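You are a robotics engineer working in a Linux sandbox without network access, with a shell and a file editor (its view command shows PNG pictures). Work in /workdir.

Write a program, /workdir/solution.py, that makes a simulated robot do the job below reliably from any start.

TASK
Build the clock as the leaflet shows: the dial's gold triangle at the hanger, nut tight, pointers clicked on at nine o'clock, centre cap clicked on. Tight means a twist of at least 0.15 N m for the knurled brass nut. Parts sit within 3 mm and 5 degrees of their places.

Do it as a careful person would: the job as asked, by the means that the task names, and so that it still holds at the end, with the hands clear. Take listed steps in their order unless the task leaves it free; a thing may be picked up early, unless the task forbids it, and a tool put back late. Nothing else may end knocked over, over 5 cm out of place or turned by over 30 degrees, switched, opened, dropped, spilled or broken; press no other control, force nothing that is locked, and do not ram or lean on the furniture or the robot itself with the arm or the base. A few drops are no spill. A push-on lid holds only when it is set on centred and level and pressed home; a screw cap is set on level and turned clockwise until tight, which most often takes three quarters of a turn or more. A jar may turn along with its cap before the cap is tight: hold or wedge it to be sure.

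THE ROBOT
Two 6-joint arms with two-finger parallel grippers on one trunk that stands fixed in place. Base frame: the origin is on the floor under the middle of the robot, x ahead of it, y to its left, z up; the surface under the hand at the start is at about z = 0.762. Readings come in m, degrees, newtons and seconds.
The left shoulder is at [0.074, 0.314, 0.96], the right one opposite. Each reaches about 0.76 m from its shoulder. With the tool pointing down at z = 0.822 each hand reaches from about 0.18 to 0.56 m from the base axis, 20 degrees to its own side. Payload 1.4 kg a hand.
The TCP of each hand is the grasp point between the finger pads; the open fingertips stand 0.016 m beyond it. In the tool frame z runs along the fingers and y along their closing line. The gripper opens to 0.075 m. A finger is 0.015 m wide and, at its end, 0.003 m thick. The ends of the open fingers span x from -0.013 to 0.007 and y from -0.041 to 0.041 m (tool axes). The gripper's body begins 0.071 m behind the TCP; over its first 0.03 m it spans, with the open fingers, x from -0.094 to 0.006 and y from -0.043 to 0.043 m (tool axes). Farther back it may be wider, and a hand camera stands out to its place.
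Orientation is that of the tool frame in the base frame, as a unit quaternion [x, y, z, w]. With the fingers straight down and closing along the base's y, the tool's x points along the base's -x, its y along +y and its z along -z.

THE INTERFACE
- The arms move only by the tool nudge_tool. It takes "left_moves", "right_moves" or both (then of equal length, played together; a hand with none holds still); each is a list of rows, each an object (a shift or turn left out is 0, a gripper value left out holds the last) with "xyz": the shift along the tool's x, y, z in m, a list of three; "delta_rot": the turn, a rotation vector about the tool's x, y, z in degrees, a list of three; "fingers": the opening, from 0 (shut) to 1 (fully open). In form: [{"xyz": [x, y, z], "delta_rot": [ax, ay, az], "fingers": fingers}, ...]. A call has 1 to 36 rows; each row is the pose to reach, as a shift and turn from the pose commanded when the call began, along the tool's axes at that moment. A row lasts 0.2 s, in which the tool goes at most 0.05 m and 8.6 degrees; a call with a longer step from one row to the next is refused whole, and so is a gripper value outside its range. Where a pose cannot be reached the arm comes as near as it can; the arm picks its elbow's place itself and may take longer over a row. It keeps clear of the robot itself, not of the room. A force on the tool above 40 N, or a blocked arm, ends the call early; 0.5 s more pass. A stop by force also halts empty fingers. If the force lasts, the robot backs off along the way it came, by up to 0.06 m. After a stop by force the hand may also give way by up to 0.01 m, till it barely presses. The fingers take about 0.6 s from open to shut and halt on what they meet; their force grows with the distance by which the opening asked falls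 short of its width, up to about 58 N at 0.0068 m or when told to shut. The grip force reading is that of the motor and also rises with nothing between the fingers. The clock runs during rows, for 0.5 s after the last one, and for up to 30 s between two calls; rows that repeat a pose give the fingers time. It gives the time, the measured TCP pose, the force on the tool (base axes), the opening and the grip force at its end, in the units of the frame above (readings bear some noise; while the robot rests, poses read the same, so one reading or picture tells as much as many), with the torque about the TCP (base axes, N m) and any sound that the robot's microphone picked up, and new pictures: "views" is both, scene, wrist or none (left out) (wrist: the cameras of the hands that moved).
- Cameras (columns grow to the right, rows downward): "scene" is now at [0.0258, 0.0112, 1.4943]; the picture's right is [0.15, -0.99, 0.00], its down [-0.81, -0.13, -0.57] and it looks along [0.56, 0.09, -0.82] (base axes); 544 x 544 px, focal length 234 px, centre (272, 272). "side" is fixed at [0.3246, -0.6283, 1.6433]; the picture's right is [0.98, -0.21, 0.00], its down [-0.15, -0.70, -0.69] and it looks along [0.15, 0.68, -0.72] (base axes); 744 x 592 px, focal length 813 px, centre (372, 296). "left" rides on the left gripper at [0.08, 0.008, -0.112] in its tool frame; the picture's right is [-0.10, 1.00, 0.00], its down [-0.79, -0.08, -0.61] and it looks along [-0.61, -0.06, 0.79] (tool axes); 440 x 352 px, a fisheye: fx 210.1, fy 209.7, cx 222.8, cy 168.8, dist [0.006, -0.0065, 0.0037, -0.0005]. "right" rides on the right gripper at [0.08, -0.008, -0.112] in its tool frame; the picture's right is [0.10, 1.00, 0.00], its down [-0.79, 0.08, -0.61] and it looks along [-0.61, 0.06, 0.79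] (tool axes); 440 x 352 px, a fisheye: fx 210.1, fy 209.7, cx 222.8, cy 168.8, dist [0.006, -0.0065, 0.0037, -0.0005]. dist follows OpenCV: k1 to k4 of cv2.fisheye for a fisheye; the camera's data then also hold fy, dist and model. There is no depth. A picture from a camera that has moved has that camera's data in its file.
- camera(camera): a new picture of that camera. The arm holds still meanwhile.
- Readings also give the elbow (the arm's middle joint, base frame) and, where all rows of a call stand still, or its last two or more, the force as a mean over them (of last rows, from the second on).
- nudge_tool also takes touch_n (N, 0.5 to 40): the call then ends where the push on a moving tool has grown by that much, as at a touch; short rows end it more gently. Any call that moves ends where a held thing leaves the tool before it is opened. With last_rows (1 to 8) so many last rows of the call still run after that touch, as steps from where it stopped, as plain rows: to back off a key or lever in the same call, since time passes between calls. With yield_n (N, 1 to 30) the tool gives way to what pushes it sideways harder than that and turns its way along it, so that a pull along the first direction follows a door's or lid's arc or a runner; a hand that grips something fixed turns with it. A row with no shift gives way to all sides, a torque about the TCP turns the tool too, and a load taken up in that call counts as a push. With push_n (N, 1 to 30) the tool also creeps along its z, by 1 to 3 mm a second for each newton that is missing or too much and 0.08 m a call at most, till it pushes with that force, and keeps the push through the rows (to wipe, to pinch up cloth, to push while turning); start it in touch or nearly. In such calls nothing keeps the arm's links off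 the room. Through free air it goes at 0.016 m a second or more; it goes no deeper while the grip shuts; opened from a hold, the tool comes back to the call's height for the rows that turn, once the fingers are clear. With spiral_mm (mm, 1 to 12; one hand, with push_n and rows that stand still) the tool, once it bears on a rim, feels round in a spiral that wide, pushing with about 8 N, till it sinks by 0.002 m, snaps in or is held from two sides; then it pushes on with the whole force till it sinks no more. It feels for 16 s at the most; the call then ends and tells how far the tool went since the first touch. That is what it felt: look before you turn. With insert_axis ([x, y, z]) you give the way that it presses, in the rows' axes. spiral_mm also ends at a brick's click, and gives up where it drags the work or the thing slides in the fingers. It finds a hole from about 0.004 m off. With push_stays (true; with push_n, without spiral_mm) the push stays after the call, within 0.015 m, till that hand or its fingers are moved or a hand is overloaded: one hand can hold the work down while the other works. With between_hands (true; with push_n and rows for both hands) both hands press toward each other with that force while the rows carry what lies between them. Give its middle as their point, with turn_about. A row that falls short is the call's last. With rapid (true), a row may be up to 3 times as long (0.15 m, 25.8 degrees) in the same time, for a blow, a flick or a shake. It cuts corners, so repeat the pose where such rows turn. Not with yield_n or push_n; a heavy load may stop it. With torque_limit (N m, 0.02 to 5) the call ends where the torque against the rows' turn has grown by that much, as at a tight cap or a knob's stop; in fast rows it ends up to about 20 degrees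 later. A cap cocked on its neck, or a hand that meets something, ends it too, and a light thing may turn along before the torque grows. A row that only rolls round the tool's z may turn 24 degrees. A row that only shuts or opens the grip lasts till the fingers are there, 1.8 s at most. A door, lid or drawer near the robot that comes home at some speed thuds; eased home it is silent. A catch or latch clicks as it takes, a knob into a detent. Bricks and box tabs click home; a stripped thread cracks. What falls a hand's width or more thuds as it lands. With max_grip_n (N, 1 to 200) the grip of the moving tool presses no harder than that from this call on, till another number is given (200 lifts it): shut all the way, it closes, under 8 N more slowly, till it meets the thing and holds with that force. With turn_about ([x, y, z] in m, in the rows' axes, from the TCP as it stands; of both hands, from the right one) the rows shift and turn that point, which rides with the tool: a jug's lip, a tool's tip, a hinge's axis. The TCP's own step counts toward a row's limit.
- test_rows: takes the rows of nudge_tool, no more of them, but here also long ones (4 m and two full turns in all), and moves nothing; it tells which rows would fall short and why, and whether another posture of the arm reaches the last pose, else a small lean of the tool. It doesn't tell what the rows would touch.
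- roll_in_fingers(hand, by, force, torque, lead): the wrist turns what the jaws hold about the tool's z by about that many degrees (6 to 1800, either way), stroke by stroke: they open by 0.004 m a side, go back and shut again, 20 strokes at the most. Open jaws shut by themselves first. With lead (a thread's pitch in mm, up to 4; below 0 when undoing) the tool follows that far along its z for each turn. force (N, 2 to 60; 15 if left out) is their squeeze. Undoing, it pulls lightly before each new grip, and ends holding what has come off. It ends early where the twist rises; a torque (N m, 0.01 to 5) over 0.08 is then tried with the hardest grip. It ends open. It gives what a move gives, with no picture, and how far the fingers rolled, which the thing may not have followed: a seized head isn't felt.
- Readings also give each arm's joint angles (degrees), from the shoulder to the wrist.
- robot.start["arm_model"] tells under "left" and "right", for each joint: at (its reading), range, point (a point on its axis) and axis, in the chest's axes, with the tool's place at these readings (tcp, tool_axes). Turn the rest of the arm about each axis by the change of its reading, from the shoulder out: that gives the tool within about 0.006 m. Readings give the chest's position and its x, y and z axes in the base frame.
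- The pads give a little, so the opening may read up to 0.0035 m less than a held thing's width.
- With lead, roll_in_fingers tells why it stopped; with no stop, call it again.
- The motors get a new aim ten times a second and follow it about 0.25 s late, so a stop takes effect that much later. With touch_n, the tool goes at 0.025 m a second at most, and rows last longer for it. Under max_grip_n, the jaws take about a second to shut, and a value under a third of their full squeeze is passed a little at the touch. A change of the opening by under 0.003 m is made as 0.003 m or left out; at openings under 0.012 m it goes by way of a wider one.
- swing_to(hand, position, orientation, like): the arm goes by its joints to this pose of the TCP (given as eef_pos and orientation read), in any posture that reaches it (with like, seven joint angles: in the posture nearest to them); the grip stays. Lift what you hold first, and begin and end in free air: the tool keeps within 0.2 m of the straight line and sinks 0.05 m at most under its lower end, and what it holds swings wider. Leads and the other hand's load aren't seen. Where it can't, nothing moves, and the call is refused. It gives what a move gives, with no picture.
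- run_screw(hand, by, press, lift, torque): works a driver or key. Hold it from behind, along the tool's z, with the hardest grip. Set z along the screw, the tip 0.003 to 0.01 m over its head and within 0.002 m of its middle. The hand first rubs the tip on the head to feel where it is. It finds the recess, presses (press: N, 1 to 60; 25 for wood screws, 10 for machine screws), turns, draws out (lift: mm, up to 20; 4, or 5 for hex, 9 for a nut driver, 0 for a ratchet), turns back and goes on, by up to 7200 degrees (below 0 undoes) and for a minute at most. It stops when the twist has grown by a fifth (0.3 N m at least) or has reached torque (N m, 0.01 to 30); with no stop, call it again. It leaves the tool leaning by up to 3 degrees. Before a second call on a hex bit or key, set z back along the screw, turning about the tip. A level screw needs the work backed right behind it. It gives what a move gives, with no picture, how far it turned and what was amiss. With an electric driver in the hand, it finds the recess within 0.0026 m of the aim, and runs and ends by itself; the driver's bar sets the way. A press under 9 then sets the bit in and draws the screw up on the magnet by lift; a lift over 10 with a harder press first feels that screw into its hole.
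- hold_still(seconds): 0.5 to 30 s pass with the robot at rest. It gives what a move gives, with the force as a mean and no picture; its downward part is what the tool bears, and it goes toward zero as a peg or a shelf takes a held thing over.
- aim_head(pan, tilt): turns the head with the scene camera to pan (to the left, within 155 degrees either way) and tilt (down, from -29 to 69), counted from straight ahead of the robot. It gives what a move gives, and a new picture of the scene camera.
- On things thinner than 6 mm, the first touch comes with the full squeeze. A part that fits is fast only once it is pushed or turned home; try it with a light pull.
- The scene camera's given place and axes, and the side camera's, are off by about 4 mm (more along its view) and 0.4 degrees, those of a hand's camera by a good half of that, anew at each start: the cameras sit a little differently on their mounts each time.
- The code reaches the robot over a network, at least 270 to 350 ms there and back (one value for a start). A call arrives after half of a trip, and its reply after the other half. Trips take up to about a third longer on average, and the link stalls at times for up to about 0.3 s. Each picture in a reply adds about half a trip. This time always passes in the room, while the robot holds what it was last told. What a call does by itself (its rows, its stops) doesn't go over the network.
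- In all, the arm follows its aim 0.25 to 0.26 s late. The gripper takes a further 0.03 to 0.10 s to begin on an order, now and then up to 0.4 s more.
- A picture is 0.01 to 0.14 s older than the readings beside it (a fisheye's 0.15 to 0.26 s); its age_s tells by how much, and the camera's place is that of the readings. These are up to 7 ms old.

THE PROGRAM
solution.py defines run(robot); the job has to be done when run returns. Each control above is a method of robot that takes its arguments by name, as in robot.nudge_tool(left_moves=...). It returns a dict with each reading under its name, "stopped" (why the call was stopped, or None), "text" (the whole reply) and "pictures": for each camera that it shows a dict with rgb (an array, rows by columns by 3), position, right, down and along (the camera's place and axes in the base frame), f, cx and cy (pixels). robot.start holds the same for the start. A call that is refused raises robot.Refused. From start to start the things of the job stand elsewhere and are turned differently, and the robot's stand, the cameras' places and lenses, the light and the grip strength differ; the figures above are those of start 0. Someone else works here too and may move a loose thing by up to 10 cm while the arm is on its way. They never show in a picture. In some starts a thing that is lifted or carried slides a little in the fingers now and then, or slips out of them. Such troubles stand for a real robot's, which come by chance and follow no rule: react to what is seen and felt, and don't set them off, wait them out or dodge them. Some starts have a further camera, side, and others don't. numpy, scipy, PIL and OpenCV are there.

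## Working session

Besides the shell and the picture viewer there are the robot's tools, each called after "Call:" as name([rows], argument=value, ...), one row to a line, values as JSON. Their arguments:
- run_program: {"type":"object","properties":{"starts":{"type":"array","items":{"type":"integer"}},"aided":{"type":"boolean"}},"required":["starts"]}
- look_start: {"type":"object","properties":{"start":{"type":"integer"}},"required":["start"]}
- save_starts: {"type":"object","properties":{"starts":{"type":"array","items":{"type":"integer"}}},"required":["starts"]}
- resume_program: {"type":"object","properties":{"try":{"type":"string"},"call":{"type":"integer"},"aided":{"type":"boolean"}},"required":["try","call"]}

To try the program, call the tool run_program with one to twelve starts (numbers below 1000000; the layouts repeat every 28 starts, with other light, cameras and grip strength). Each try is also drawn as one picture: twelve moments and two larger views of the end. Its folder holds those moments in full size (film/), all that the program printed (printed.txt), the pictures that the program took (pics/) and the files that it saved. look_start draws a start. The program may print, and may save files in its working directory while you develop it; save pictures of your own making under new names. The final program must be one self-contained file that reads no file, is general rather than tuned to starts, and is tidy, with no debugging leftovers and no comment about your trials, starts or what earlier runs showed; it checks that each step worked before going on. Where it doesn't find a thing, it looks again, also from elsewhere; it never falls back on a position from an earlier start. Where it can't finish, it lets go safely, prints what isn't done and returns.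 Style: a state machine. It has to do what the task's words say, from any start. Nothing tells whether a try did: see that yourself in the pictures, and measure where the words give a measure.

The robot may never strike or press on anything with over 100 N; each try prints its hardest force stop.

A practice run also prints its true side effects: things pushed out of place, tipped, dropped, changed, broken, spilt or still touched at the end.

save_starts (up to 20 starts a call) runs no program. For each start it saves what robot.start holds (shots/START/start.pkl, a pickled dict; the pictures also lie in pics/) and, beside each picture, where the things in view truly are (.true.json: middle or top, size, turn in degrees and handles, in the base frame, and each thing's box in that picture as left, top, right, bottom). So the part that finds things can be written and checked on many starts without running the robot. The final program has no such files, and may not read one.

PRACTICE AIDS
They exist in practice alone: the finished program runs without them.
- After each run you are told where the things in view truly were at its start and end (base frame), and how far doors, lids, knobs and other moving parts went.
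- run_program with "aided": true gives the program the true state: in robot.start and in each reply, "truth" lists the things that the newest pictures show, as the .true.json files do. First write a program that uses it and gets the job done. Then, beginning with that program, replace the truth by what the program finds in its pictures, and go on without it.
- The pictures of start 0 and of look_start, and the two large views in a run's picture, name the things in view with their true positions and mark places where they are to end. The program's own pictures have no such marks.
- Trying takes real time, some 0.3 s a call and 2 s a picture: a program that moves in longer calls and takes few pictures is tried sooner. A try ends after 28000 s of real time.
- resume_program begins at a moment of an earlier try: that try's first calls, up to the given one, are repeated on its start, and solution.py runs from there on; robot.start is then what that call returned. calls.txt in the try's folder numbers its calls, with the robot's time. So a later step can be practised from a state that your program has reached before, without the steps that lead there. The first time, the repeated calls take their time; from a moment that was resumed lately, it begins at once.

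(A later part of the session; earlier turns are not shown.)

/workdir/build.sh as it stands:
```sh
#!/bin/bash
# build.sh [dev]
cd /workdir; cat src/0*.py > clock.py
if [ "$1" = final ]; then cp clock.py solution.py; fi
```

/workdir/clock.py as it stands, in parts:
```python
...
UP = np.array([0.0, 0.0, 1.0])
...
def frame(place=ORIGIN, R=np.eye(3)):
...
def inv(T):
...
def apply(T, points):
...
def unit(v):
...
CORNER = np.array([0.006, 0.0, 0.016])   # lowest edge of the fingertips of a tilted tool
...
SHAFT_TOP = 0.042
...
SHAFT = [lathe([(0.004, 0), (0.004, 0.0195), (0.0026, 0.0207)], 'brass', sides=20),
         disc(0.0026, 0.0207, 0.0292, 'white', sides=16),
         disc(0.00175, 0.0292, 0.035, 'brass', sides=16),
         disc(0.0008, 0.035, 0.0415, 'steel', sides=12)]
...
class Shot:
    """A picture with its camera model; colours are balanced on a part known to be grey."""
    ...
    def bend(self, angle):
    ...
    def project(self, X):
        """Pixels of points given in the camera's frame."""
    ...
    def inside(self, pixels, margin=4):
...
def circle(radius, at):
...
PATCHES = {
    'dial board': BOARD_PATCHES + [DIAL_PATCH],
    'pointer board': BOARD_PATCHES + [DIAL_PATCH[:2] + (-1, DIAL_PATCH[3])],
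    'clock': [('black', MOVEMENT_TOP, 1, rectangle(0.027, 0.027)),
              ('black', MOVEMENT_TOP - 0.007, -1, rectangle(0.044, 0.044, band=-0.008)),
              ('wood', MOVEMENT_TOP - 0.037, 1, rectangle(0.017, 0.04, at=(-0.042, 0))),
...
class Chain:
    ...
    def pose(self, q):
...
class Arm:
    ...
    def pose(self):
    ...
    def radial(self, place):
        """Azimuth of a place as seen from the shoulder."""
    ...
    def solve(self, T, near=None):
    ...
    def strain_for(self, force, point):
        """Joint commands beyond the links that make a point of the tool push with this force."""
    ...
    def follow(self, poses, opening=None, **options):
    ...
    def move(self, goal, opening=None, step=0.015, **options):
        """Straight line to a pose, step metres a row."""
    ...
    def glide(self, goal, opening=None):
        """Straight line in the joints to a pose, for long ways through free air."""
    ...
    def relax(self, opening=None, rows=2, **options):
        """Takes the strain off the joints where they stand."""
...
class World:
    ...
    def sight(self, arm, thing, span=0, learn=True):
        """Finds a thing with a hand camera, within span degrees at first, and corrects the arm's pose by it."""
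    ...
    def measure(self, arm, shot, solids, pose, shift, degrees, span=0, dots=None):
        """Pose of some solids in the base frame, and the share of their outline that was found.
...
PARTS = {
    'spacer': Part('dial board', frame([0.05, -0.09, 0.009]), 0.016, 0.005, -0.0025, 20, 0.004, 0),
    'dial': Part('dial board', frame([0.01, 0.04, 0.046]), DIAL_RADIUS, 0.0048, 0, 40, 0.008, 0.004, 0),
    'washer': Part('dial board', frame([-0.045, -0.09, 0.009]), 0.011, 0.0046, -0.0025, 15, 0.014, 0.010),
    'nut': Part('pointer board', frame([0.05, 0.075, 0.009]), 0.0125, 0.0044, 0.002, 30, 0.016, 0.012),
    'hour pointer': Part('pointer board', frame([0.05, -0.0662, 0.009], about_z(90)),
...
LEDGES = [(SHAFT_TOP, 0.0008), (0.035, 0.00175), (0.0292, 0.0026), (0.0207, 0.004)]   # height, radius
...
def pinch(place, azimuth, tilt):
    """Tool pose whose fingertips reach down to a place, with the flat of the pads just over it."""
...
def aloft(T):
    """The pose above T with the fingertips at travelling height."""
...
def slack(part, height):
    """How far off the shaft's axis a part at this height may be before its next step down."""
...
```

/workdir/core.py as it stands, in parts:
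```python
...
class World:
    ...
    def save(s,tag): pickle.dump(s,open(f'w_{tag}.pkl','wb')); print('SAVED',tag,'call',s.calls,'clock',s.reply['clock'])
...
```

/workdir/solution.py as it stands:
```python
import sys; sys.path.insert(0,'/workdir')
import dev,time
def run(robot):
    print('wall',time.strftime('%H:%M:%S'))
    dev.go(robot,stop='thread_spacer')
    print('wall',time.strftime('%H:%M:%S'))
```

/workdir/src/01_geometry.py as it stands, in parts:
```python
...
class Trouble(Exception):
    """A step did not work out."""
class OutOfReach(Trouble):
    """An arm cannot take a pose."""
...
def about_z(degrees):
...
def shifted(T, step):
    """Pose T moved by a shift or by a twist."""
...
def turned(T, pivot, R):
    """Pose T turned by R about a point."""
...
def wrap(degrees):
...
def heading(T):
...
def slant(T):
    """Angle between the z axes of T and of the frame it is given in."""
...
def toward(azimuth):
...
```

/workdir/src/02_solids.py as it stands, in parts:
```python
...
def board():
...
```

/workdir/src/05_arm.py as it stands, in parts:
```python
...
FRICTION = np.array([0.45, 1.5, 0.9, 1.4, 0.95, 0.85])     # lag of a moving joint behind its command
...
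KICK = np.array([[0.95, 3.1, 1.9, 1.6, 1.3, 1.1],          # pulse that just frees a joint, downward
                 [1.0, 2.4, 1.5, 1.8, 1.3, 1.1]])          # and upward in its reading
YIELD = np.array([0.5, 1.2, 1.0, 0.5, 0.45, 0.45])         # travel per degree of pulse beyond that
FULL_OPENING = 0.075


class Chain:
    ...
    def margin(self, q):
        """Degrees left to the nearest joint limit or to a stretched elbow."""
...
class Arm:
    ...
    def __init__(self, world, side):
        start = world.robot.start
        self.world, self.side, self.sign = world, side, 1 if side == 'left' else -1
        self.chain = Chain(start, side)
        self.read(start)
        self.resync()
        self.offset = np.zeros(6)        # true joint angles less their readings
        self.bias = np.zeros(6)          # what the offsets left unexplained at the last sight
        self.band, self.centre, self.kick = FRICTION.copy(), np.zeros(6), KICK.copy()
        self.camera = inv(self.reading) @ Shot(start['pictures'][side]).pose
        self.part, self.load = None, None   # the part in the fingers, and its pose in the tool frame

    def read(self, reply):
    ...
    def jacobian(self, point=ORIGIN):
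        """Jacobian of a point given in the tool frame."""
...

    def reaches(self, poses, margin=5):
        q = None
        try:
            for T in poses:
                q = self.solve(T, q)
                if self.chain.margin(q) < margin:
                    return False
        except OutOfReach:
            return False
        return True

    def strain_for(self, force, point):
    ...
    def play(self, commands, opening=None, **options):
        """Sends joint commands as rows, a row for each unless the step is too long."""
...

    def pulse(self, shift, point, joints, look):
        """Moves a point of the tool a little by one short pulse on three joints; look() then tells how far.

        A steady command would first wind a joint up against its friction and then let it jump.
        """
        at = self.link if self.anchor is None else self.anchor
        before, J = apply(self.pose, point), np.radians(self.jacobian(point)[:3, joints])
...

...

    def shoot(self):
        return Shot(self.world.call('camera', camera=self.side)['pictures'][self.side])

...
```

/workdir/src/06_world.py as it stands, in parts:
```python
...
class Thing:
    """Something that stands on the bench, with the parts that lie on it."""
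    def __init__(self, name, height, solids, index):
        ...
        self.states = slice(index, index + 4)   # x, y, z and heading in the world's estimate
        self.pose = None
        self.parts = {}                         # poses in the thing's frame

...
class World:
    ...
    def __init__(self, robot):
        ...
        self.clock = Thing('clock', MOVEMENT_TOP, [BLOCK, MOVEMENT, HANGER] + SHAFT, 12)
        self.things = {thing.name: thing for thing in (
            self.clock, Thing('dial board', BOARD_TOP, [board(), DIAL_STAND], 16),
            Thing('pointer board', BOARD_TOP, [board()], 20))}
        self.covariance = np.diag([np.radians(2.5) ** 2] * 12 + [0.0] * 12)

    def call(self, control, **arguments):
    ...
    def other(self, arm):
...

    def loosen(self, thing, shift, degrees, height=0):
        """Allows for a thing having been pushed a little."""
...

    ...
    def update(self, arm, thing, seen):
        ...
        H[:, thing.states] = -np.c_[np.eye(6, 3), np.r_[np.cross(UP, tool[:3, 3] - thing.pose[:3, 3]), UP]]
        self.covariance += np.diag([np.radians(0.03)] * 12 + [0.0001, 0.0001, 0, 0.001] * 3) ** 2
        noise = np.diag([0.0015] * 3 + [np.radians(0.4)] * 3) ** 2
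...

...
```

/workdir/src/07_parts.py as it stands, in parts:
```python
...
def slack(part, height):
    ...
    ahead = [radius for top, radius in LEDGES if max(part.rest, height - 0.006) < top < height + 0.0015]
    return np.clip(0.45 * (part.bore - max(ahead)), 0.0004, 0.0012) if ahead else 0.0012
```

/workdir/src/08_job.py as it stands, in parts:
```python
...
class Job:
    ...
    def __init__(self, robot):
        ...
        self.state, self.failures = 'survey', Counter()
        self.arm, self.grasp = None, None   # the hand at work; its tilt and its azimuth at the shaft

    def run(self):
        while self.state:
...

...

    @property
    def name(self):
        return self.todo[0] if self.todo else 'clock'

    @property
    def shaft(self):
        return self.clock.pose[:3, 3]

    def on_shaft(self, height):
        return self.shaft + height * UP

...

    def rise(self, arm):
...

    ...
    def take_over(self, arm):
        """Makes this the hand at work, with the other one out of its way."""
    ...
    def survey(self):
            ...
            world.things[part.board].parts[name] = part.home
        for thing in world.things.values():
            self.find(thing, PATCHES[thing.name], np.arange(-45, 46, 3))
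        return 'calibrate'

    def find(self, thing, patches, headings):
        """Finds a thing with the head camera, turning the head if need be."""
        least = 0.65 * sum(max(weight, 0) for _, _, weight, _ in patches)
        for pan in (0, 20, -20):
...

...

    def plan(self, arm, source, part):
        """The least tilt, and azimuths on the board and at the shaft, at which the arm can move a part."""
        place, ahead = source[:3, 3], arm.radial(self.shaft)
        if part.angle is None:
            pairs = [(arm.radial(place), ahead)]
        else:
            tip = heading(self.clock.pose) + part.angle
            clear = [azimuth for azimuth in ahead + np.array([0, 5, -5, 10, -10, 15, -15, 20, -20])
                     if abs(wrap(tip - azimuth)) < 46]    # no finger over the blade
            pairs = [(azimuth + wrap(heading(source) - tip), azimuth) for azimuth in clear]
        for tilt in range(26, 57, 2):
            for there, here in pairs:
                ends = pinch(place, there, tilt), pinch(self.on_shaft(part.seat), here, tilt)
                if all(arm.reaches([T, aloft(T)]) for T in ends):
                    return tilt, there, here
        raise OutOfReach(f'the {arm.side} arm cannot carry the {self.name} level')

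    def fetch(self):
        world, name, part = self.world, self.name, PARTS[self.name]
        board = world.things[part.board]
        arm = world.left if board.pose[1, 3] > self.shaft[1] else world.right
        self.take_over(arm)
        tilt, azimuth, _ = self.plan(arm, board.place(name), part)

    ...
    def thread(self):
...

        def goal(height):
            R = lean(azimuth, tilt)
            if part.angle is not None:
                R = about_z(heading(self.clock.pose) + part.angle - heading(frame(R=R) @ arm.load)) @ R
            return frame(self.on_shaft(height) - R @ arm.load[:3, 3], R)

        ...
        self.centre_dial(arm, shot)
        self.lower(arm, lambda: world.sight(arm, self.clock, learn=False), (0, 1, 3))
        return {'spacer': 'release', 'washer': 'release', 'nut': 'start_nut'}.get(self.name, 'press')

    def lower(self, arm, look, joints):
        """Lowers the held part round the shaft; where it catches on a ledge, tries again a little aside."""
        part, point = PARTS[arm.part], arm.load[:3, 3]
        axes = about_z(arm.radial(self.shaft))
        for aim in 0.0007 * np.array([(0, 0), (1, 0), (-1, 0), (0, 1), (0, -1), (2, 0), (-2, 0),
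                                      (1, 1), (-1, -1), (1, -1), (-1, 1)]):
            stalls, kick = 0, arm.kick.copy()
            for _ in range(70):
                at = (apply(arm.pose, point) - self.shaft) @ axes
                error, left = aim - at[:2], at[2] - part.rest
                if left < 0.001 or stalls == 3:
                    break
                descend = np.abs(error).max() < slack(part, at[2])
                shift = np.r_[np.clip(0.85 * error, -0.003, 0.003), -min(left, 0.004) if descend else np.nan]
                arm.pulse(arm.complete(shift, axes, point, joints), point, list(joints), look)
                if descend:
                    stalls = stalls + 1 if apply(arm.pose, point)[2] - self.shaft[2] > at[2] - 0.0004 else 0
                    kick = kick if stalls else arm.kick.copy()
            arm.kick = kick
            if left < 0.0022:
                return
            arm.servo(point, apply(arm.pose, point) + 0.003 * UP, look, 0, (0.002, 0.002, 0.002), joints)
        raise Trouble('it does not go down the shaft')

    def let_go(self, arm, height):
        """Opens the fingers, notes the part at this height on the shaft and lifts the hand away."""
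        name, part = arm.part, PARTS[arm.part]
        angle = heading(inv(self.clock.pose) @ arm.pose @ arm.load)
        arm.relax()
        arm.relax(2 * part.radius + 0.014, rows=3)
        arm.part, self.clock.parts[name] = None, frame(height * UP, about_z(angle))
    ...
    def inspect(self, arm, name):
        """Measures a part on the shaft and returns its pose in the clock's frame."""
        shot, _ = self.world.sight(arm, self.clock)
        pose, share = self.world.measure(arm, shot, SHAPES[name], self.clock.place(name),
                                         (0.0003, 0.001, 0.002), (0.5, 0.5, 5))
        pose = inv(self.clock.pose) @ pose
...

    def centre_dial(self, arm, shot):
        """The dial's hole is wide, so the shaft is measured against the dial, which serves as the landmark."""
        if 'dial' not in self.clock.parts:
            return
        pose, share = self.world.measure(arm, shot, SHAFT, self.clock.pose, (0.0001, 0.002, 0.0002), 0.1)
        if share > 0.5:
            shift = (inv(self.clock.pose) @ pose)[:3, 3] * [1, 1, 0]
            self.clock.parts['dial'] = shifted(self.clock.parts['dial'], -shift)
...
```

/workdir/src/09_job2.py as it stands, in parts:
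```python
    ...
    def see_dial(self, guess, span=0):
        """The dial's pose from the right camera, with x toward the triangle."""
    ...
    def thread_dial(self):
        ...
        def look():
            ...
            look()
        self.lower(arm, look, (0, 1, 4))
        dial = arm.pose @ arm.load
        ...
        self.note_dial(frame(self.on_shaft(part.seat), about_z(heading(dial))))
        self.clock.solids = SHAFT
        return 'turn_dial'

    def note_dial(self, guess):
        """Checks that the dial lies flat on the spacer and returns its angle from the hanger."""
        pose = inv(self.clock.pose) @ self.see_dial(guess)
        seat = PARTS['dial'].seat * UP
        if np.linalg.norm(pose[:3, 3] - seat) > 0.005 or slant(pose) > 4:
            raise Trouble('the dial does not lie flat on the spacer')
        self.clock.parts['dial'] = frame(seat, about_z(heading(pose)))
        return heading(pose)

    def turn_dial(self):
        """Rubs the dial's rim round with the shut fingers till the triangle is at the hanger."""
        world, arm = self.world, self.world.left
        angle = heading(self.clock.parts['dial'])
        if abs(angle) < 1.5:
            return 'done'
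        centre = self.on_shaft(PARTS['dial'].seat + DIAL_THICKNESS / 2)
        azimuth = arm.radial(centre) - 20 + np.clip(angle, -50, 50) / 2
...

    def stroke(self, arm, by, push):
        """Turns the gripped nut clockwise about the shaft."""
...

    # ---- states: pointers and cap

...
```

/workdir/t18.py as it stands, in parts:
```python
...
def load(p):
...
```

```bash
cd /workdir; grep -v taken runs/028_start3/printed.txt | awk '/== tighten/,0' | grep "stroke\|servo\|STOP\|sweep\|T \|tighten" | cut -c1-150; cat runs/028_start3/calls.txt | tail -3; ls runs/028_start3/pics | tail -3; python3 -c "
import json;print(json.dumps(json.load(open('shots/3/pics/000_side.true.json')))[:2500])"
```

```text
== tighten_nut call 393 pics 182 t 510.2 real 912
   sweep left [ 30.   36.6 -93.4]
   measure 399 SHAFT 0.48 n25 d [-0.1 -0.2  0.1  0.  -0.   0. ] at [-0.1 -0.2  0.1] hd 0.0 sl 0.0
   servo True 7 err [ 0.2 -0.8  0.6]
   stroke 417 torque -0.02 -> 0.07 F [-3.1 -0.4  1.2] open 24.2
   servo True 1 err [ 0.2  0.2 -0.6]
   stroke 426 torque -0.02 -> 0.05 F [-2.8  0.3  0.9] open 23.9
   servo False 20 err [ 1.2 -3.9  3.2]
   stroke 473 torque -0.06 -> 0.06 F [-3.2  0.4  0.3] open 23.6
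   servo True 8 err [ 0.2 -0.1 -0. ]
   stroke 496 torque 0.00 -> 0.03 F [-3.5  0.8 -0.2] open 23.6
   servo True 12 err [ 0.6 -0.5  0.2]
   stroke 527 torque 0.00 -> 0.02 F [-4.1  0.3  1.7] open 23.6
   servo True 1 err [ 1.2  0.3 -1.1]
   stroke 536 torque -0.02 -> 0.02 F [-1.8 -0.2  0.8] open 23.6
   servo False 20 err [ 1.  -6.1  4.5]
   stroke 583 torque -0.03 -> 0.05 F [-4.9  1.2 -0.8] open 23.6
   servo True 13 err [ 0.4 -0.6 -0.4]
   stroke 616 torque -0.02 -> 0.07 F [-3.6 -0.3 -0.2] open 23.6
   servo True 12 err [-0.4 -0.1 -1.4]
   stroke 647 torque -0.02 -> 0.08 F [-2.7  0.1  0.4] open 23.6
   servo True 6 err [ 0.5 -0.  -0.9]
   stroke 666 torque -0.04 -> 0.04 F [-2.8  1.5  0.5] open 23.6
   servo True 4 err [-0.  -0.6  1.2]
   stroke 681 torque -0.01 -> 0.01 F [-3.2 -0.1  1.5] open 23.6
   servo True 3 err [ 1.2 -0.8  0.3]
   stroke 694 torque 0.00 -> 0.07 F [-4.5  0.2  0.7] open 23.9
   servo True 6 err [ 1.1 -0.2 -1.3]
   stroke 713 torque 0.01 -> 0.06 F [-3.8  0.1 -0.4] open 24.2
   servo True 6 err [-0.7  0.8 -0.2]
   stroke 732 torque 0.01 -> 0.08 F [-4.3  0.2  0.5] open 23.6
   servo False 20 err [-0.5 -4.   0.9]
   stroke 779 torque 0.00 -> 0.07 F [-2.7  0.8 -0.5] open 23.6
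   servo False 20 err [ 0.8 -5.6  2.3]
   STOP 825 stopped in row 5 (left hand): the held thing left the tool; the commanded pose is now the measured one
   stroke 826 torque 0.02 -> 0.06 F [-3.6 -1.   0.5] open 4.7
   servo False 20 err [ 1.6 -6.2  1.9]
   stroke 873 torque -0.05 -> 0.06 F [-2.9  0.2  1.5] open 23.6
   servo False 20 err [ 1.6 -5.9  2.3]
   stroke 920 torque -0.02 -> 0.09 F [-3.2 -0.1 -0.7] open 23.6
   servo False 20 err [ 1.5 -5.5  2.6]
   stroke 967 torque 0.02 -> 0.14 F [-3.2 -0.5  0.2] open 23.9
   servo False 20 err [ 1.5 -5.9 -0.3]
   stroke 1014 torque -0.04 -> 0.11 F [-4.7  1.   0. ] open 24.2
tighten (nut): the nut does not come tight
1015 1415.3 s camera
1016 1416.9 s nudge_tool
1017 1418.3 s nudge_tool
997_left.png
999_left.json
999_left.png
{"time_s": 0.0, "things": [{"name": "black rubber spacer", "centre": [0.559, 0.249, 0.759], "size": [0.032, 0.032, 0.004], "yaw": -98.0, "tilt": 0, "foot_top_z": [0.757, 0.761], "box": [348, 257, 365, 271]}, {"name": "poured clock dial", "centre": [0.537, 0.383, 0.797], "size": [0.15, 0.15, 0.006], "yaw": -28.0, "tilt": 0, "foot_top_z": [0.794, 0.8], "box": [254, 191, 335, 252]}, {"name": "brass washer", "centre": [0.465, 0.262, 0.758], "size": [0.021, 0.022, 0.002], "yaw": -98.0, "tilt": 0, "foot_top_z": [0.757, 0.759], "box": [309, 286, 322, 296]}, {"name": "knurled brass nut", "centre": [0.588, -0.121, 0.761], "size": [0.025, 0.025, 0.008], "yaw": -87.0, "tilt": 0, "foot_top_z": [0.757, 0.765], "box": [529, 361, 545, 376]}, {"name": "short hour pointer", "centre": [0.595, -0.244, 0.76], "size": [0.052, 0.016, 0.007], "yaw": -87.0, "tilt": 0, "foot_top_z": [0.757, 0.764], "box": [591, 402, 622, 423]}, {"name": "long minute pointer", "centre": [0.506, -0.231, 0.76], "size": [0.016, 0.071, 0.007], "yaw":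 -87.0, "tilt": 0, "foot_top_z": [0.757, 0.764], "box": [553, 429, 579, 465]}, {"name": "brass centre cap", "centre": [0.494, -0.127, 0.762], "size": [0.013, 0.013, 0.01], "yaw": -87.0, "tilt": 0, "foot_top_z": [0.757, 0.767], "box": [501, 405, 510, 414]}, {"name": "gold bottle lid", "centre": [0.293, -0.601, 0.778], "handles": [[0.293, -0.6, 0.792]], "moves": "turns", "axis": [-1.0, -0.04, 0.0], "pivot": [0.293, -0.603, 0.764], "now": 0.0, "shut_open": [0.0, 150.0]}, {"name": "gold bottle cap", "centre": [0.293, -0.611, 0.778], "size": [0.026, 0.026, 0.015], "yaw": 2.0, "tilt": 90, "foot_top_z": [0.765, 0.791]}, {"name": "berry bottle lid", "centre": [0.193, -0.605, 0.778], "handles": [[0.192, -0.604, 0.792]], "moves": "turns", "axis": [-0.99, -0.11, 0.0], "pivot": [0.193, -0.608, 0.764], "now": 0.0, "shut_open": [0.0, 150.0]}, {"name": "berry bottle cap", "centre": [0.194, -0.615, 0.778], "size": [0.026, 0.026, 0.015], "yaw": 6.0, "tilt": 90, "foot_top_z": [0.765, 0.791]}, {"name": "copper jar cap", "centre": [0.14, -0.614, 0.787], "size": [0.042, 0.042, 0.015], "yaw": 2.0, "tilt": 90, "foot_top_z": [0.766, 0.808]}, {"name": "gold paint bottle", "centre": [0.295, -0.655, 0.778], "size": [0.033, 0.033, 0.096], "yaw": 2.0, "tilt": 90, "foot_top_z": [0.761, 0.795]}, {"name": "berry paint bottle", "centre": [0.199, -0.658, 0.778], "size": [0.033, 0.033, 0.096], "yaw": 6.0, "tilt": 90, "foot_top_z": [0.761, 0.795]}, {"name": "violet bottle lid", "centre": [0.0
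```

```bash
cd /workdir; cat > t20.py <<'E'
import dev
from dev import *
j=load('028',393); w=j.world
for a in w.arms:
    print(a.side,'band',np.round(a.band,2).tolist(),'centre',np.round(a.centre,2).tolist(),'off',a.offset,a.chain.low,a.chain.high)
    a.offset[:]=0; a.bias[:]=0
for y in (-.04,.01,.06,.11,.16):
  for a in w.arms:
    if a.side=='right' and y>.06: continue
    p=np.array([.53,y,.832]); r=a.radial(p)
    for tilt in (28,34,40):
        row=[]
        for d in range(75,-76,-15):
            try: q=a.solve(pinch(p,r+d,tilt)); m=min((q-a.chain.low).min(),(a.chain.high-q).min()); row.append('%3d%s'%(q[2],'*' if m<6 else ' '))
            except OutOfReach: row.append('  - ')
        print(y,a.side[0],tilt,*row)
E
python3 t20.py
```

```text
left band [0.47, 1.23, 0.87, 1.35, 0.79, 0.83] centre [-0.12, -0.5, 0.1, -0.09, -0.03, -0.01] off [ 3.3 -0.8  0.6 -4.   3.6 -0.9] [-148.  -88.    2.  -88.    2. -118.] [173. 118. 175.  88. 178. 118.]
right band [0.28, 2.13, 1.25, 1.63, 0.63, 0.48] centre [0.08, -0.35, -0.41, -0.09, -0.1, -0.25] off [-2.5  2.7 -3.4  6.6  1.   0.4] [-148.  -88.    2.  -88.    2. -118.] [173. 118. 175.  88. 178. 118.]
-0.04 l 28   -    -    -   34   42   44   42   34    -    -    - 
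-0.04 l 34   -    -   39   53   60   62   60   53   39    -    - 
-0.04 l 40   -   22   53   66   72   74   72   66   53   22    - 
-0.04 r 28   -   44   56   64   68   69   68   64   56   44    - 
-0.04 r 34  26   53   66   75   79   81   79   75   66   53   27 
-0.04 r 40  32   60   75   84   89   91   89   84   75   60   32 
0.01 l 28   -   29   47   56   60   62   60   56   47   29    - 
0.01 l 34   -   42   59   68   73   75   73   68   59   42    - 
0.01 l 40   -   51   68   78   84   85   84   78   68   51    - 
0.01 r 28   -    -   37   49   54   56   54   49   37    -    - 
0.01 r 34   -   31   52   63   68   70   68   63   52   31    - 
0.01 r 40   -   43   63   74   79   81   79   74   63   43    - 
0.06 l 28  34   51   62   68   72   73   72   68   62   51   34 
0.06 l 34  39   59   71   79   83   84   83   79   71   59   39 
0.06 l 40  42   65   79   87   92   94   92   87   79   65   42 
0.06 r 28   -    -    -    -   28   32   28    -    -    -    - 
0.06 r 34   -    -   22   45   53   55   53   45   22    -    - 
0.06 r 40   -    -   45   60   67   69   67   60   45    -    - 
0.11 l 28  51   63   72   77   81   82   81   77   72   63   51 
0.11 l 34  54   69   79   86   90   92   90   86   79   69   54 
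0.11 l 40  56   74   86   94   99  101   99   94   86   74   56 
0.16 l 28  61   71   78   84   87   88   87   84   78   71   61 
0.16 l 34  63   76   85   92   96   97   96   92   85   76   63 
0.16 l 40  65   81   92  100  104  106  104  100   92   81   65 
```

```bash
cd /workdir; python3 -c "
import numpy as np;l=np.load('v/layout.npy');print(np.round(l[:,1],2).tolist())"; ls runs/028_start3/film; cat > t21.py <<'E'
import pickle,glob
from clock import *
from PIL import Image
tiles=[]
for s in range(28):
    st=pickle.load(open(f'shots/{s}/start.pkl','rb')); sh=Shot(st['pictures']['side'])
    for side in('left','right'):
        T=frame(st[side+'_eef_pos'],Rotation.from_quat(st[side+'_orientation']).as_matrix())
        c=apply(T,[.08,0,-.112]); X=apply(inv(sh.pose),c); u=sh.project(X); v=unit(c-sh.pose[:3,3])@T[:3,:3]
        if sh.inside(u,60): tiles.append((abs(v[1]),s,side,X[2],u,T,sh,st['pictures']['side']['rgb']))
tiles.sort(key=lambda t:-t[0]); out=[]
for v,s,side,d,u,T,sh,rgb in tiles[:4]:
    print(v,s,side,d); r=int(sh.focal[0]*.11/d); k=640/(2*r); o=np.round(u-r).astype(int)
    im=cv2.warpAffine(np.asarray(rgb),np.array([[k,0,-o[0]*k],[0,k,-o[1]*k]]),(640,640),flags=cv2.INTER_CUBIC); im=(255*(im/255)**.6).astype(np.uint8)
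    for x in np.arange(0,.121,.02):
        for z in np.arange(-.16,0.001,.02):
            p=(sh.project(apply(inv(sh.pose)@T,[x,0,z]))-o)*k; cv2.circle(im,tuple(p.astype(int)),2,(255,0,0),-1)
    cv2.circle(im,tuple(((u-o)*k).astype(int)),4,(0,255,0),-1); out.append(im)
Image.fromarray(np.hstack(out[:2])).save('v/m.png')
E
python3 t21.py
```

```text
[0.16, -0.04, 0.01, 0.06, 0.06, 0.06, 0.06, 0.06, 0.11, -0.04, 0.06, 0.06, 0.06, 0.06, 0.06, 0.06, 0.11, 0.06, 0.06, 0.11, 0.01, 0.06, 0.06, 0.06, 0.01, 0.11, 0.06, 0.06]
00_0s.png
01_43s.png
02_80s.png
03_135s.png
04_220s.png
05_342s.png
06_469s.png
07_648s.png
08_800s.png
09_990s.png
10_1167s.png
11_1419s.png
0.1496509511046091 19 left 1.0198173794024
```

View /workdir/v/m.png

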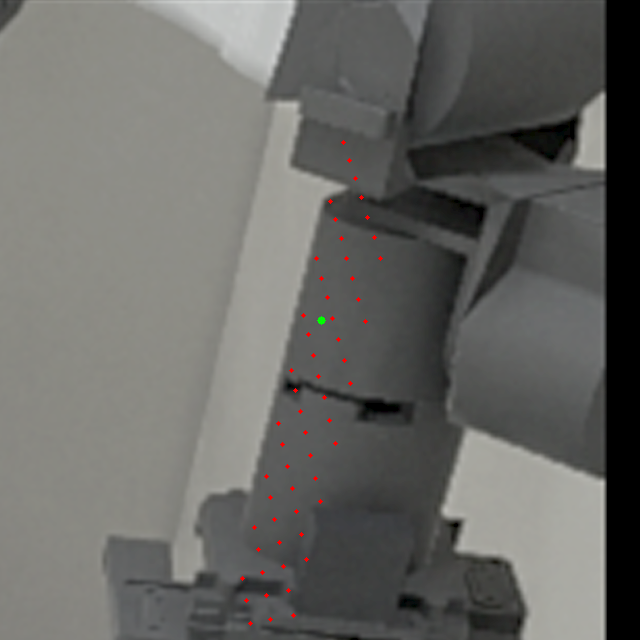

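```bash
cd /workdir; python3 -c "
from PIL import Image
import numpy as np
a=[Image.open('runs/028_start3/film/'+n).convert('RGB') for n in ('06_469s.png','05_342s.png','04_220s.png')]
print([x.size for x in a])
w,h=a[0].size
M=Image.new('RGB',(w*2,h))
for i,x in enumerate(a[:2]): M.paste(Image.fromarray((255*(np.array(x)/255)**.7).astype('uint8')),(w*i,0))
M.save('v/m.png')"
```

```text
[(640, 400), (640, 400), (640, 400)]
```

View /workdir/v/m.png

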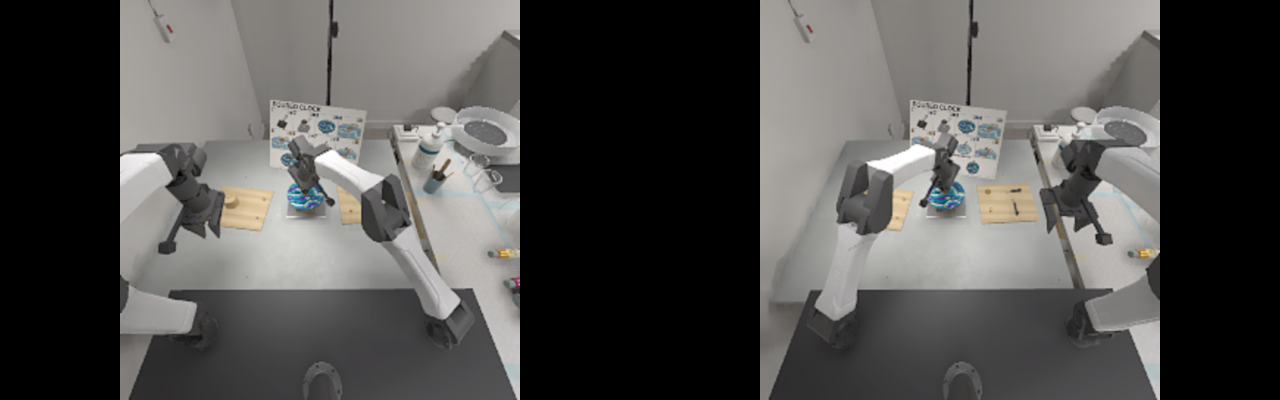

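```bash
cd /workdir; cp -r src src_v028; python3 - <<'E'
import re
def sub(f,a,b):
    s=open(f).read(); assert s.count(a)==1,(f,a,s.count(a)); open(f,'w').write(s.replace(a,b))
f='src/05_arm.py'
sub(f,"self.band, self.centre, self.kick = FRICTION.copy(), np.zeros(6), KICK.copy()",
"self.band, self.centre = FRICTION.copy(), np.zeros(6)   # friction as learned: half width and middle\n        self.kicks = {joints: KICK.copy() for joints in (UPRIGHT, SIDEWAYS)}")
sub(f,"FULL_OPENING = 0.075\n","UPRIGHT, SIDEWAYS = (0, 1, 3), (0, 1, 4)                   # joints to pulse, by how the hand is held\nFULL_OPENING = 0.075\n")
sub(f,'''    def reaches(self, poses, margin=5):
        q = None
        try:
            for T in poses:
                q = self.solve(T, q)
                if self.chain.margin(q) < margin:
                    return False
        except OutOfReach:
            return False
        return True
''','''    def bend(self, poses, margin=5):
        """The elbow's least bend over these poses; zero if one is out of reach or near a joint's limit.

        A nearly straight arm cannot be moved finely.
        """
        q, least = None, np.inf
        for T in poses:
            try:
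                q = self.solve(T, q)
            except OutOfReach:
                return 0
            least = min(least, q[2] if self.chain.margin(q) >= margin else 0)
        return least
''')
s=open(f).read()
a=s.index("    def pulse("); b=s.index("    def shoot(")
s=s[:a]+'''    def pulse(self, shift, azimuth, point, look, joints):
        """Moves a point of the tool a little by one short pulse on three joints; look() then tells how far.

        A steady command would first wind a joint up against its friction and then let it jump.
        The shift is along the azimuth, across it and upward; with no height, the coarse shoulder joint is spared.
        """
        kicks, joints, axes = self.kicks[joints], list(joints), about_z(azimuth)
        at = self.link if self.anchor is None else self.anchor
        before, J = apply(self.pose, point), axes.T @ np.radians(self.jacobian(point)[:3])
        wanted, got = np.zeros((2, 6))
        movers = joints if len(shift) == 3 else joints[::2]
        wanted[movers] = np.linalg.solve(J[:len(shift), movers], shift)
        size = np.abs(wanted) * np.linalg.norm(J, axis=0)
        used = (size > [0.0002, 0.0004, 0.0002, 0.0002, 0.0002, 0.0002]) | (size == size.max())
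        way, entry = np.sign(wanted), ((wanted > 0).astype(int), np.arange(6))
        kick = kicks[entry]
        height = kick + 0.8 * np.abs(wanted) / YIELD
        rest = at + self.centre
        rest[joints] = (at + (kicks[1] - kicks[0]) / 4)[joints]
        self.play([rest, np.where(used, at + way * height, rest), rest + wanted * used])
        look()
        got[joints] = np.linalg.solve(J[:, joints], (apply(self.pose, point) - before) @ axes)
        self.anchor = 0.8 * (at + got) + 0.2 * self.link
        freed = got * way > [0.02, 0.04, 0.04, 0.05, 0.05, 0.05]
        change = 0.4 * (height - kick) + np.where(freed, -0.4 * got * way / YIELD, 0.03 * KICK[entry])
        kicks[entry] = np.clip(kick + change * used, 0.5 * KICK[entry], 1.6 * KICK[entry])

    def servo(self, point, goal, look, azimuth, tolerance, tries=25):
        """Pulses a point of the tool to its goal; tolerances are along the azimuth, across it and upward."""
        for _ in range(tries):
            error = (goal - apply(self.pose, point)) @ about_z(azimuth)
            off = np.abs(error) > tolerance
            if not off.any():
                return
            shift = np.sign(error) * np.clip(np.abs(error) - 0.3 * np.array(tolerance), 0, 0.003)
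            self.pulse(shift if off[2] else shift[:2], azimuth, point, look, UPRIGHT)
        raise Trouble(f'the {self.side} hand does not settle in its place')

'''+s[b:]
open(f,'w').write(s)

f='src/06_world.py'
sub(f,'''        self.things = {thing.name: thing for thing in (
            self.clock, Thing('dial board', BOARD_TOP, [board(), DIAL_STAND], 16),
            Thing('pointer board', BOARD_TOP, [board()], 20))}
        self.covariance = np.diag([np.radians(2.5) ** 2] * 12 + [0.0] * 12)
''','''        self.hanger = Thing('hanger', MOVEMENT_TOP, [], 24)   # keeps its heading once the clock's is the dial's
        self.things = {thing.name: thing for thing in (
            self.clock, Thing('dial board', BOARD_TOP, [board(), DIAL_STAND], 16),
            Thing('pointer board', BOARD_TOP, [board()], 20), self.hanger)}
        self.covariance = np.diag([np.radians(2.5) ** 2] * 12 + [0.0] * 16)
''')
sub(f,"        self.pose = None\n","        self.pose = np.eye(4)\n")
sub(f,'''    def loosen(''','''    def tie(self, thing, other, degrees):
        """Sets a thing's estimate to that of another, turned by an angle."""
        thing.pose = other.pose @ frame(R=about_z(degrees))
        self.covariance[thing.states, :] = self.covariance[other.states, :]
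        self.covariance[:, thing.states] = self.covariance[:, other.states]

    def loosen(''')
sub(f,"[0.0001, 0.0001, 0, 0.001] * 3) ** 2","[0.0001, 0.0001, 0, 0.001] * 3 + [0] * 4) ** 2")
f='src/07_parts.py'
sub(f,"np.clip(0.45 * (part.bore - max(ahead)), 0.0004, 0.0012)","np.clip(0.7 * (part.bore - max(ahead)), 0.00045, 0.0012)")
E
grep -n "reaches\|\.kick\b\|complete\|servo" src/08_job.py src/09_job2.py
```

```text
src/08_job.py:85:                          pivot=ORIGIN, reaches=(10, 7, 4, 3, 2, 2))
src/08_job.py:118:                if all(arm.reaches([T, aloft(T)]) for T in ends):
src/08_job.py:139:        arm.servo(CORNER, apply(goal(0), CORNER), lambda: world.sight(arm, board, learn=False),
src/08_job.py:190:            stalls, kick = 0, arm.kick.copy()
src/08_job.py:198:                arm.pulse(arm.complete(shift, axes, point, joints), point, list(joints), look)
src/08_job.py:201:                    kick = kick if stalls else arm.kick.copy()
src/08_job.py:202:            arm.kick = kick
src/08_job.py:205:            arm.servo(point, apply(arm.pose, point) + 0.003 * UP, look, 0, (0.002, 0.002, 0.002), joints)
src/09_job2.py:13:            if arm.reaches([goal(0.04, 0.09), goal(0.04, 0.01), goal(0, 0), goal(0, 0.1)], margin=8):
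src/09_job2.py:41:            if arm.reaches([post]):
src/09_job2.py:73:            if arm.reaches([goal(SHAFT_TOP + 0.025), goal(part.seat), shifted(goal(part.seat), -0.045 * toward(azimuth))]):
src/09_job2.py:148:                while half < 65 and all(arm.reaches([pinch(self.on_shaft(height), ahead + way * (half + 5), tilt)
src/09_job2.py:173:            arm.servo(CORNER, apply(goal(first, 0.0005), CORNER), lambda: world.sight(arm, self.clock, learn=False),
```

```bash
cd /workdir; python3 - <<'E'
def sub(f,a,b):
    s=open(f).read(); assert s.count(a)==1,(f,a,s.count(a)); open(f,'w').write(s.replace(a,b))
def between(f,a,b,new):
    s=open(f).read(); i=s.index(a); j=s.index(b,i); open(f,'w').write(s[:i]+new+s[j:])
f='src/08_job.py'
sub(f,"least = 0.65 * sum","least = 0.53 * sum")
sub(f,'''        for thing in world.things.values():
            self.find(thing, PATCHES[thing.name], np.arange(-45, 46, 3))
''','''        for name, patches in PATCHES.items():
            self.find(world.things[name], patches, np.arange(-45, 46, 3))
        world.tie(world.hanger, self.clock, 0)
''')
sub(f,"   # the hand at work; its tilt and its azimuth at the shaft\n","""   # the hand at work; its tilt and its azimuth at the shaft
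        self.play = np.eye(2) * 0.0008 ** 2  # covariance of the dial's place about the shaft
""")
sub(f,'''    def on_shaft(''','''    @property
    def dial_angle(self):
        return heading(inv(self.world.hanger.pose) @ self.clock.pose)

    @property
    def twelve(self):
        return heading(self.clock.pose) - self.dial_angle / 2

    def on_shaft(''')
between(f,"    def plan(","    def fetch(",'''    def plan(self, arm, source, part):
        """The tilt, and the azimuths on the board and at the shaft, at which the arm moves a part best."""
        place, ahead = source[:3, 3], arm.radial(self.shaft)
        if part.angle is None:
            pairs = [(arm.radial(place), ahead)]
        else:
            tip = self.twelve + part.angle
            clear = [azimuth for azimuth in ahead + np.array([0, 5, -5, 10, -10, 15, -15, 20, -20])
                     if abs(wrap(tip - azimuth)) < 46]    # no finger over the blade
            pairs = [(azimuth + wrap(heading(source) - tip), azimuth) for azimuth in clear[:3]]
        options = []
        for tilt in range(26, 53, 2):
            for there, here in pairs:
                ends = pinch(place, there, tilt), pinch(self.on_shaft(part.seat), here, tilt)
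                if all(arm.bend([aloft(T)]) for T in ends):
                    bend = min(arm.bend([T]) for T in ends)
                    options.append((min(bend, 54) - 0.5 * tilt - 2 * max(tilt - 44, 0) - 0.1 * abs(here - ahead),
                                    bend, tilt, there, here))
        if not options or not max(options)[1]:
            raise OutOfReach(f'the {arm.side} arm cannot carry the {self.name} level')
        return max(options)[2:]

''')
sub(f,"if part.angle is not None:\n                R = about_z(heading(self.clock.pose) + part.angle","if part.angle is not None:\n                R = about_z(self.twelve + part.angle")
sub(f,"learn=False), (0, 1, 3))","learn=False), UPRIGHT)")
between(f,"    def lower(","    def let_go(",'''    def lower(self, arm, look, joints):
        """Lowers the held part round the shaft; where it catches on a ledge, feels for the way past."""
        part, point, azimuth = PARTS[arm.part], arm.load[:3, 3], arm.radial(self.shaft)
        aims = list(0.0007 * np.array([(-1, 0), (1, 0), (0, 1), (0, -1), (-2, 0), (2, 0), (-1, 1), (1, 1),
                                       (1, -1), (-1, -1), (-3, 0), (3, 0), (0, 2), (0, -2)]))
        aim, stalls, kicks = np.zeros(2), 0, arm.kicks[joints].copy()
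        for _ in range(160):
            at = (apply(arm.pose, point) - self.shaft) @ about_z(azimuth)
            left = at[2] - part.rest
            if stalls >= 3 and min(abs(at[2] - top) for top in [part.rest] + [top for top, _ in LEDGES]) < 0.0022:
                arm.kicks[joints][:] = kicks
                if left < 0.0022:
                    return
                if not aims:
                    break
                aim, stalls = aims.pop(0), 0
            if left < 0.001:
                return
            error = aim - at[:2]
            shift = np.clip(0.85 * error, -0.003, 0.003)
            if np.abs(error).max() > slack(part, at[2]):
                arm.pulse(shift, azimuth, point, look, joints)
                continue
            arm.pulse(np.r_[shift, -min(left, 0.004)], azimuth, point, look, joints)
            stalls += 1
            if apply(arm.pose, point)[2] - self.shaft[2] < at[2] - 0.0004:
                stalls, kicks = 0, arm.kicks[joints].copy()
        raise Trouble('it does not go down the shaft')

''')
between(f,"    def centre_dial(","        pose, share = self.world.measure(arm, shot, SHAFT",'''    def centre_dial(self, arm, shot):
        """The dial's hole is wide, so the shaft is measured against the dial, which serves as the landmark."""
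        if 'dial' not in self.clock.parts:
            return
''')
s=open(f).read(); i=s.index("        if share > 0.5:\n            shift = (inv(self.clock.pose)")
open(f,'w').write(s[:i]+'''        self.play += np.eye(2) * 0.0001 ** 2
        if share > 0.5:
            line = apply(inv(self.clock.pose) @ arm.pose, arm.camera[:3, 3])
            across = unit(np.array([-line[1], line[0]]))
            gain = self.play @ across / (across @ self.play @ across + 0.0002 ** 2)
            self.play -= np.outer(gain, across @ self.play)
            shift = np.r_[gain * (across @ (inv(self.clock.pose) @ pose)[:2, 3]), 0]
            self.clock.parts['dial'] = shifted(self.clock.parts['dial'], -shift)
            arm.bias[:3] -= self.clock.pose[:3, :3] @ shift
''')
f='src/09_job2.py'
sub(f,"if arm.reaches([goal(0.04, 0.09), goal(0.04, 0.01), goal(0, 0), goal(0, 0.1)], margin=8):","if arm.bend([goal(0.04, 0.09), goal(0.04, 0.01), goal(0, 0), goal(0, 0.1)], margin=8):")
sub(f,"if arm.reaches([post]):","if arm.bend([post]) > 35:")
sub(f,"if arm.reaches([goal(SHAFT_TOP + 0.025), goal(part.seat), shifted(goal(part.seat), -0.045 * toward(azimuth))]):",
"low = goal(part.seat)\n            if arm.bend([goal(SHAFT_TOP + 0.025), low, shifted(low, -0.045 * toward(azimuth))]):")
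sub(f,"self.lower(arm, look, (0, 1, 4))","self.lower(arm, look, SIDEWAYS)")
sub(f,"        self.world.sight(arm, self.clock)\n        return 'thread_dial'","        self.world.sight(arm, self.clock)\n        self.world.tie(self.world.hanger, self.clock, 0)\n        return 'thread_dial'")
sub(f,"        self.clock.solids = SHAFT\n","        self.clock.solids = SHAFT\n")
between(f,"    def note_dial(","    def turn_dial(",'''    def note_dial(self, guess):
        """Checks that the dial lies flat on the spacer, and turns the clock's frame to its triangle."""
        pose = inv(self.world.hanger.pose) @ self.see_dial(guess)
        seat = PARTS['dial'].seat * UP
        if np.linalg.norm(pose[:3, 3] - seat) > 0.005 or slant(pose) > 4:
            raise Trouble('the dial does not lie flat on the spacer')
        self.clock.parts['dial'] = frame(seat)
        self.world.tie(self.clock, self.world.hanger, heading(pose))
        self.world.loosen(self.clock, 0.0007, 0.2)
        return self.dial_angle

''')
sub(f,'''        angle = heading(self.clock.parts['dial'])
        if abs(angle) < 1.5:
            return 'done'
''','''        angle = self.dial_angle
        if abs(angle) < 1.5:
            self.centre_dial(world.right, world.sight(world.right, self.clock, learn=False)[0])
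            return 'done'
''')
between(f,"    def stroke(","    # ---- states: pointers",'''    def stroke(self, arm, by):
        """Turns the gripped nut clockwise about the shaft, bearing down lightly; returns the twist at the end."""
        start, axis = arm.pose, self.on_shaft(0.018)
        arc = [turned(start, axis, about_z(-a)) for a in np.linspace(0, by, int(by / 4.5) + 2)[1:]]
        arm.follow(arc, strain=arm.strain_for(-2.5 * UP, apply(inv(start), axis)))
        return arm.torque[2]

    def start_nut(self):
        self.stroke(self.arm, 12)
        self.let_go(self.arm, PARTS['nut'].rest)
        return 'tighten'

    def sweep(self, arms):
        """The arm, the tilt and the first and last azimuth of the best stroke round the nut."""
        options = []
        for arm in arms:
            ahead = arm.radial(self.shaft)
            for tilt in (28, 32, 36, 40, 44):
                first, last = (max([a for a in range(0, most + 1, 5) if least < arm.bend(
                    [pinch(self.on_shaft(height), ahead + way * a, tilt) for height in (0.014, 0.03)])], default=-50)
                    for way, most, least in ((1, 50, 54), (-1, 55, 42)))
                options.append((first + last - 1.5 * tilt, arm, tilt, ahead + first, ahead - last))
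        best = max(options, key=lambda option: option[0])
        if best[3] - best[4] < 30:
            raise OutOfReach('neither hand can turn the nut')
        return best[1:]

    def tighten(self):
        world, part = self.world, PARTS['nut']
        arm, tilt, first, last = self.sweep(world.arms)
        self.take_over(arm)
        opening = 2 * part.radius + 0.015

        def goal(azimuth, height):
            foot = self.clock.parts['nut'][2, 3]
            return pinch(self.on_shaft(max(foot + 0.0005, 0.014) + height), azimuth, tilt)

        def look():
            world.sight(arm, self.clock, learn=False)

        self.rise(arm)
        azimuth = arm.radial(self.shaft)
        arm.glide(aloft(goal(azimuth, 0)), opening)
        world.sight(arm, self.clock, span=9)
        _, tilt, first, last = self.sweep([arm])
        arm.move(goal(azimuth, 0.02))
        self.centre_dial(arm, world.sight(arm, self.clock)[0])
        for count in range(int(2600 / (first - last))):
            arm.follow([goal(a, 0.011) for a in np.linspace(azimuth, first, int((first - azimuth) / 7) + 2)], opening)
            world.loosen(self.clock, 0.0002, 1)
            self.centre_dial(arm, world.sight(arm, self.clock)[0])
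            arm.move(goal(first, 0.001), step=0.004)
            look()
            arm.servo(CORNER, apply(goal(first, 0), CORNER), look, first, (0.002, 0.0016, 0.0013))
            arm.relax(0, rows=5, max_grip_n=self.grip)
            twist_felt = self.stroke(arm, first - last)
            arm.relax()
            arm.relax(opening, rows=3)
            arm.move(shifted(arm.pose, 0.011 * UP), step=0.004)
            azimuth = last
            height = max(part.seat, self.clock.parts['nut'][2, 3] - 0.00075 * (first - last) / 360)
            self.clock.parts['nut'] = frame(height * UP)
            if self.is_tight(twist_felt):
                break
        arm.move(shifted(arm.pose, 0.02 * UP), step=0.006)
        world.loosen(self.clock, 0.0002, 1)
        self.inspect(arm, 'nut')
        return 'done'

    grip = 18

    def is_tight(self, twist_felt):
        return twist_felt > 0.22

''')
E
sed -i 's/^    def let_go(self, arm, height):/    def let_go(self, arm, height):/' src/08_job.py; ./build.sh; python3 -c "import clock"; cat t15.py
```

```text
import pickle,time
from clock import *
np.set_printoptions(precision=0,suppress=True,linewidth=200)
lay=np.load('v/layout.npy')
class R: pass
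for s in (0,1,2,3,9,12,16,24,27):
    r=R(); r.start=pickle.load(open(f'shots/{s}/start.pkl','rb')); j=Job(r); w=j.world; l=lay[s]; t=time.time()
    for n,(x,y,a) in {'clock':(.53,l[1],0),'dial board':(l[2],l[1]+l[3],l[4]),'pointer board':(l[5],l[1]+l[6],l[7])}.items(): w.settle(w.things[n],frame([x,y,0],about_z(a)))
    out=[]
    for n,p in PARTS.items():
        if n=='dial': continue
        b=w.things[p.board]; out.append(np.array(j.plan(w.left if 'dial' in p.board else w.right,b.pose@p.home,p)))
    a,*rest=j.sweep(); arm=w.left; b=w.things['dial board']; c=apply(b.pose,[.01,.04,.049])
    g=lambda back,up:shifted(edgewise(c,az,10), up * UP - back * toward(az))
    for az in range(0,-80,-3):
        if arm.reaches([g(0.04, 0.09), g(0.04, 0.01), g(0, 0), g(0, 0.1)], margin=8): break
    for dip,az2 in ((d,a) for d in range(3,13) for a in range(-90,-40,3)):
        G=lambda h:edgewise(j.on_shaft(h),az2,dip)
        if arm.reaches([G(.07),G(.007),shifted(G(.007),-.045*toward(az2))]): break
    print(s,'y %.2f'%l[1],*out,a.side,np.array(rest),'dial',az,dip,az2,'%.1fs'%(time.time()-t))
```

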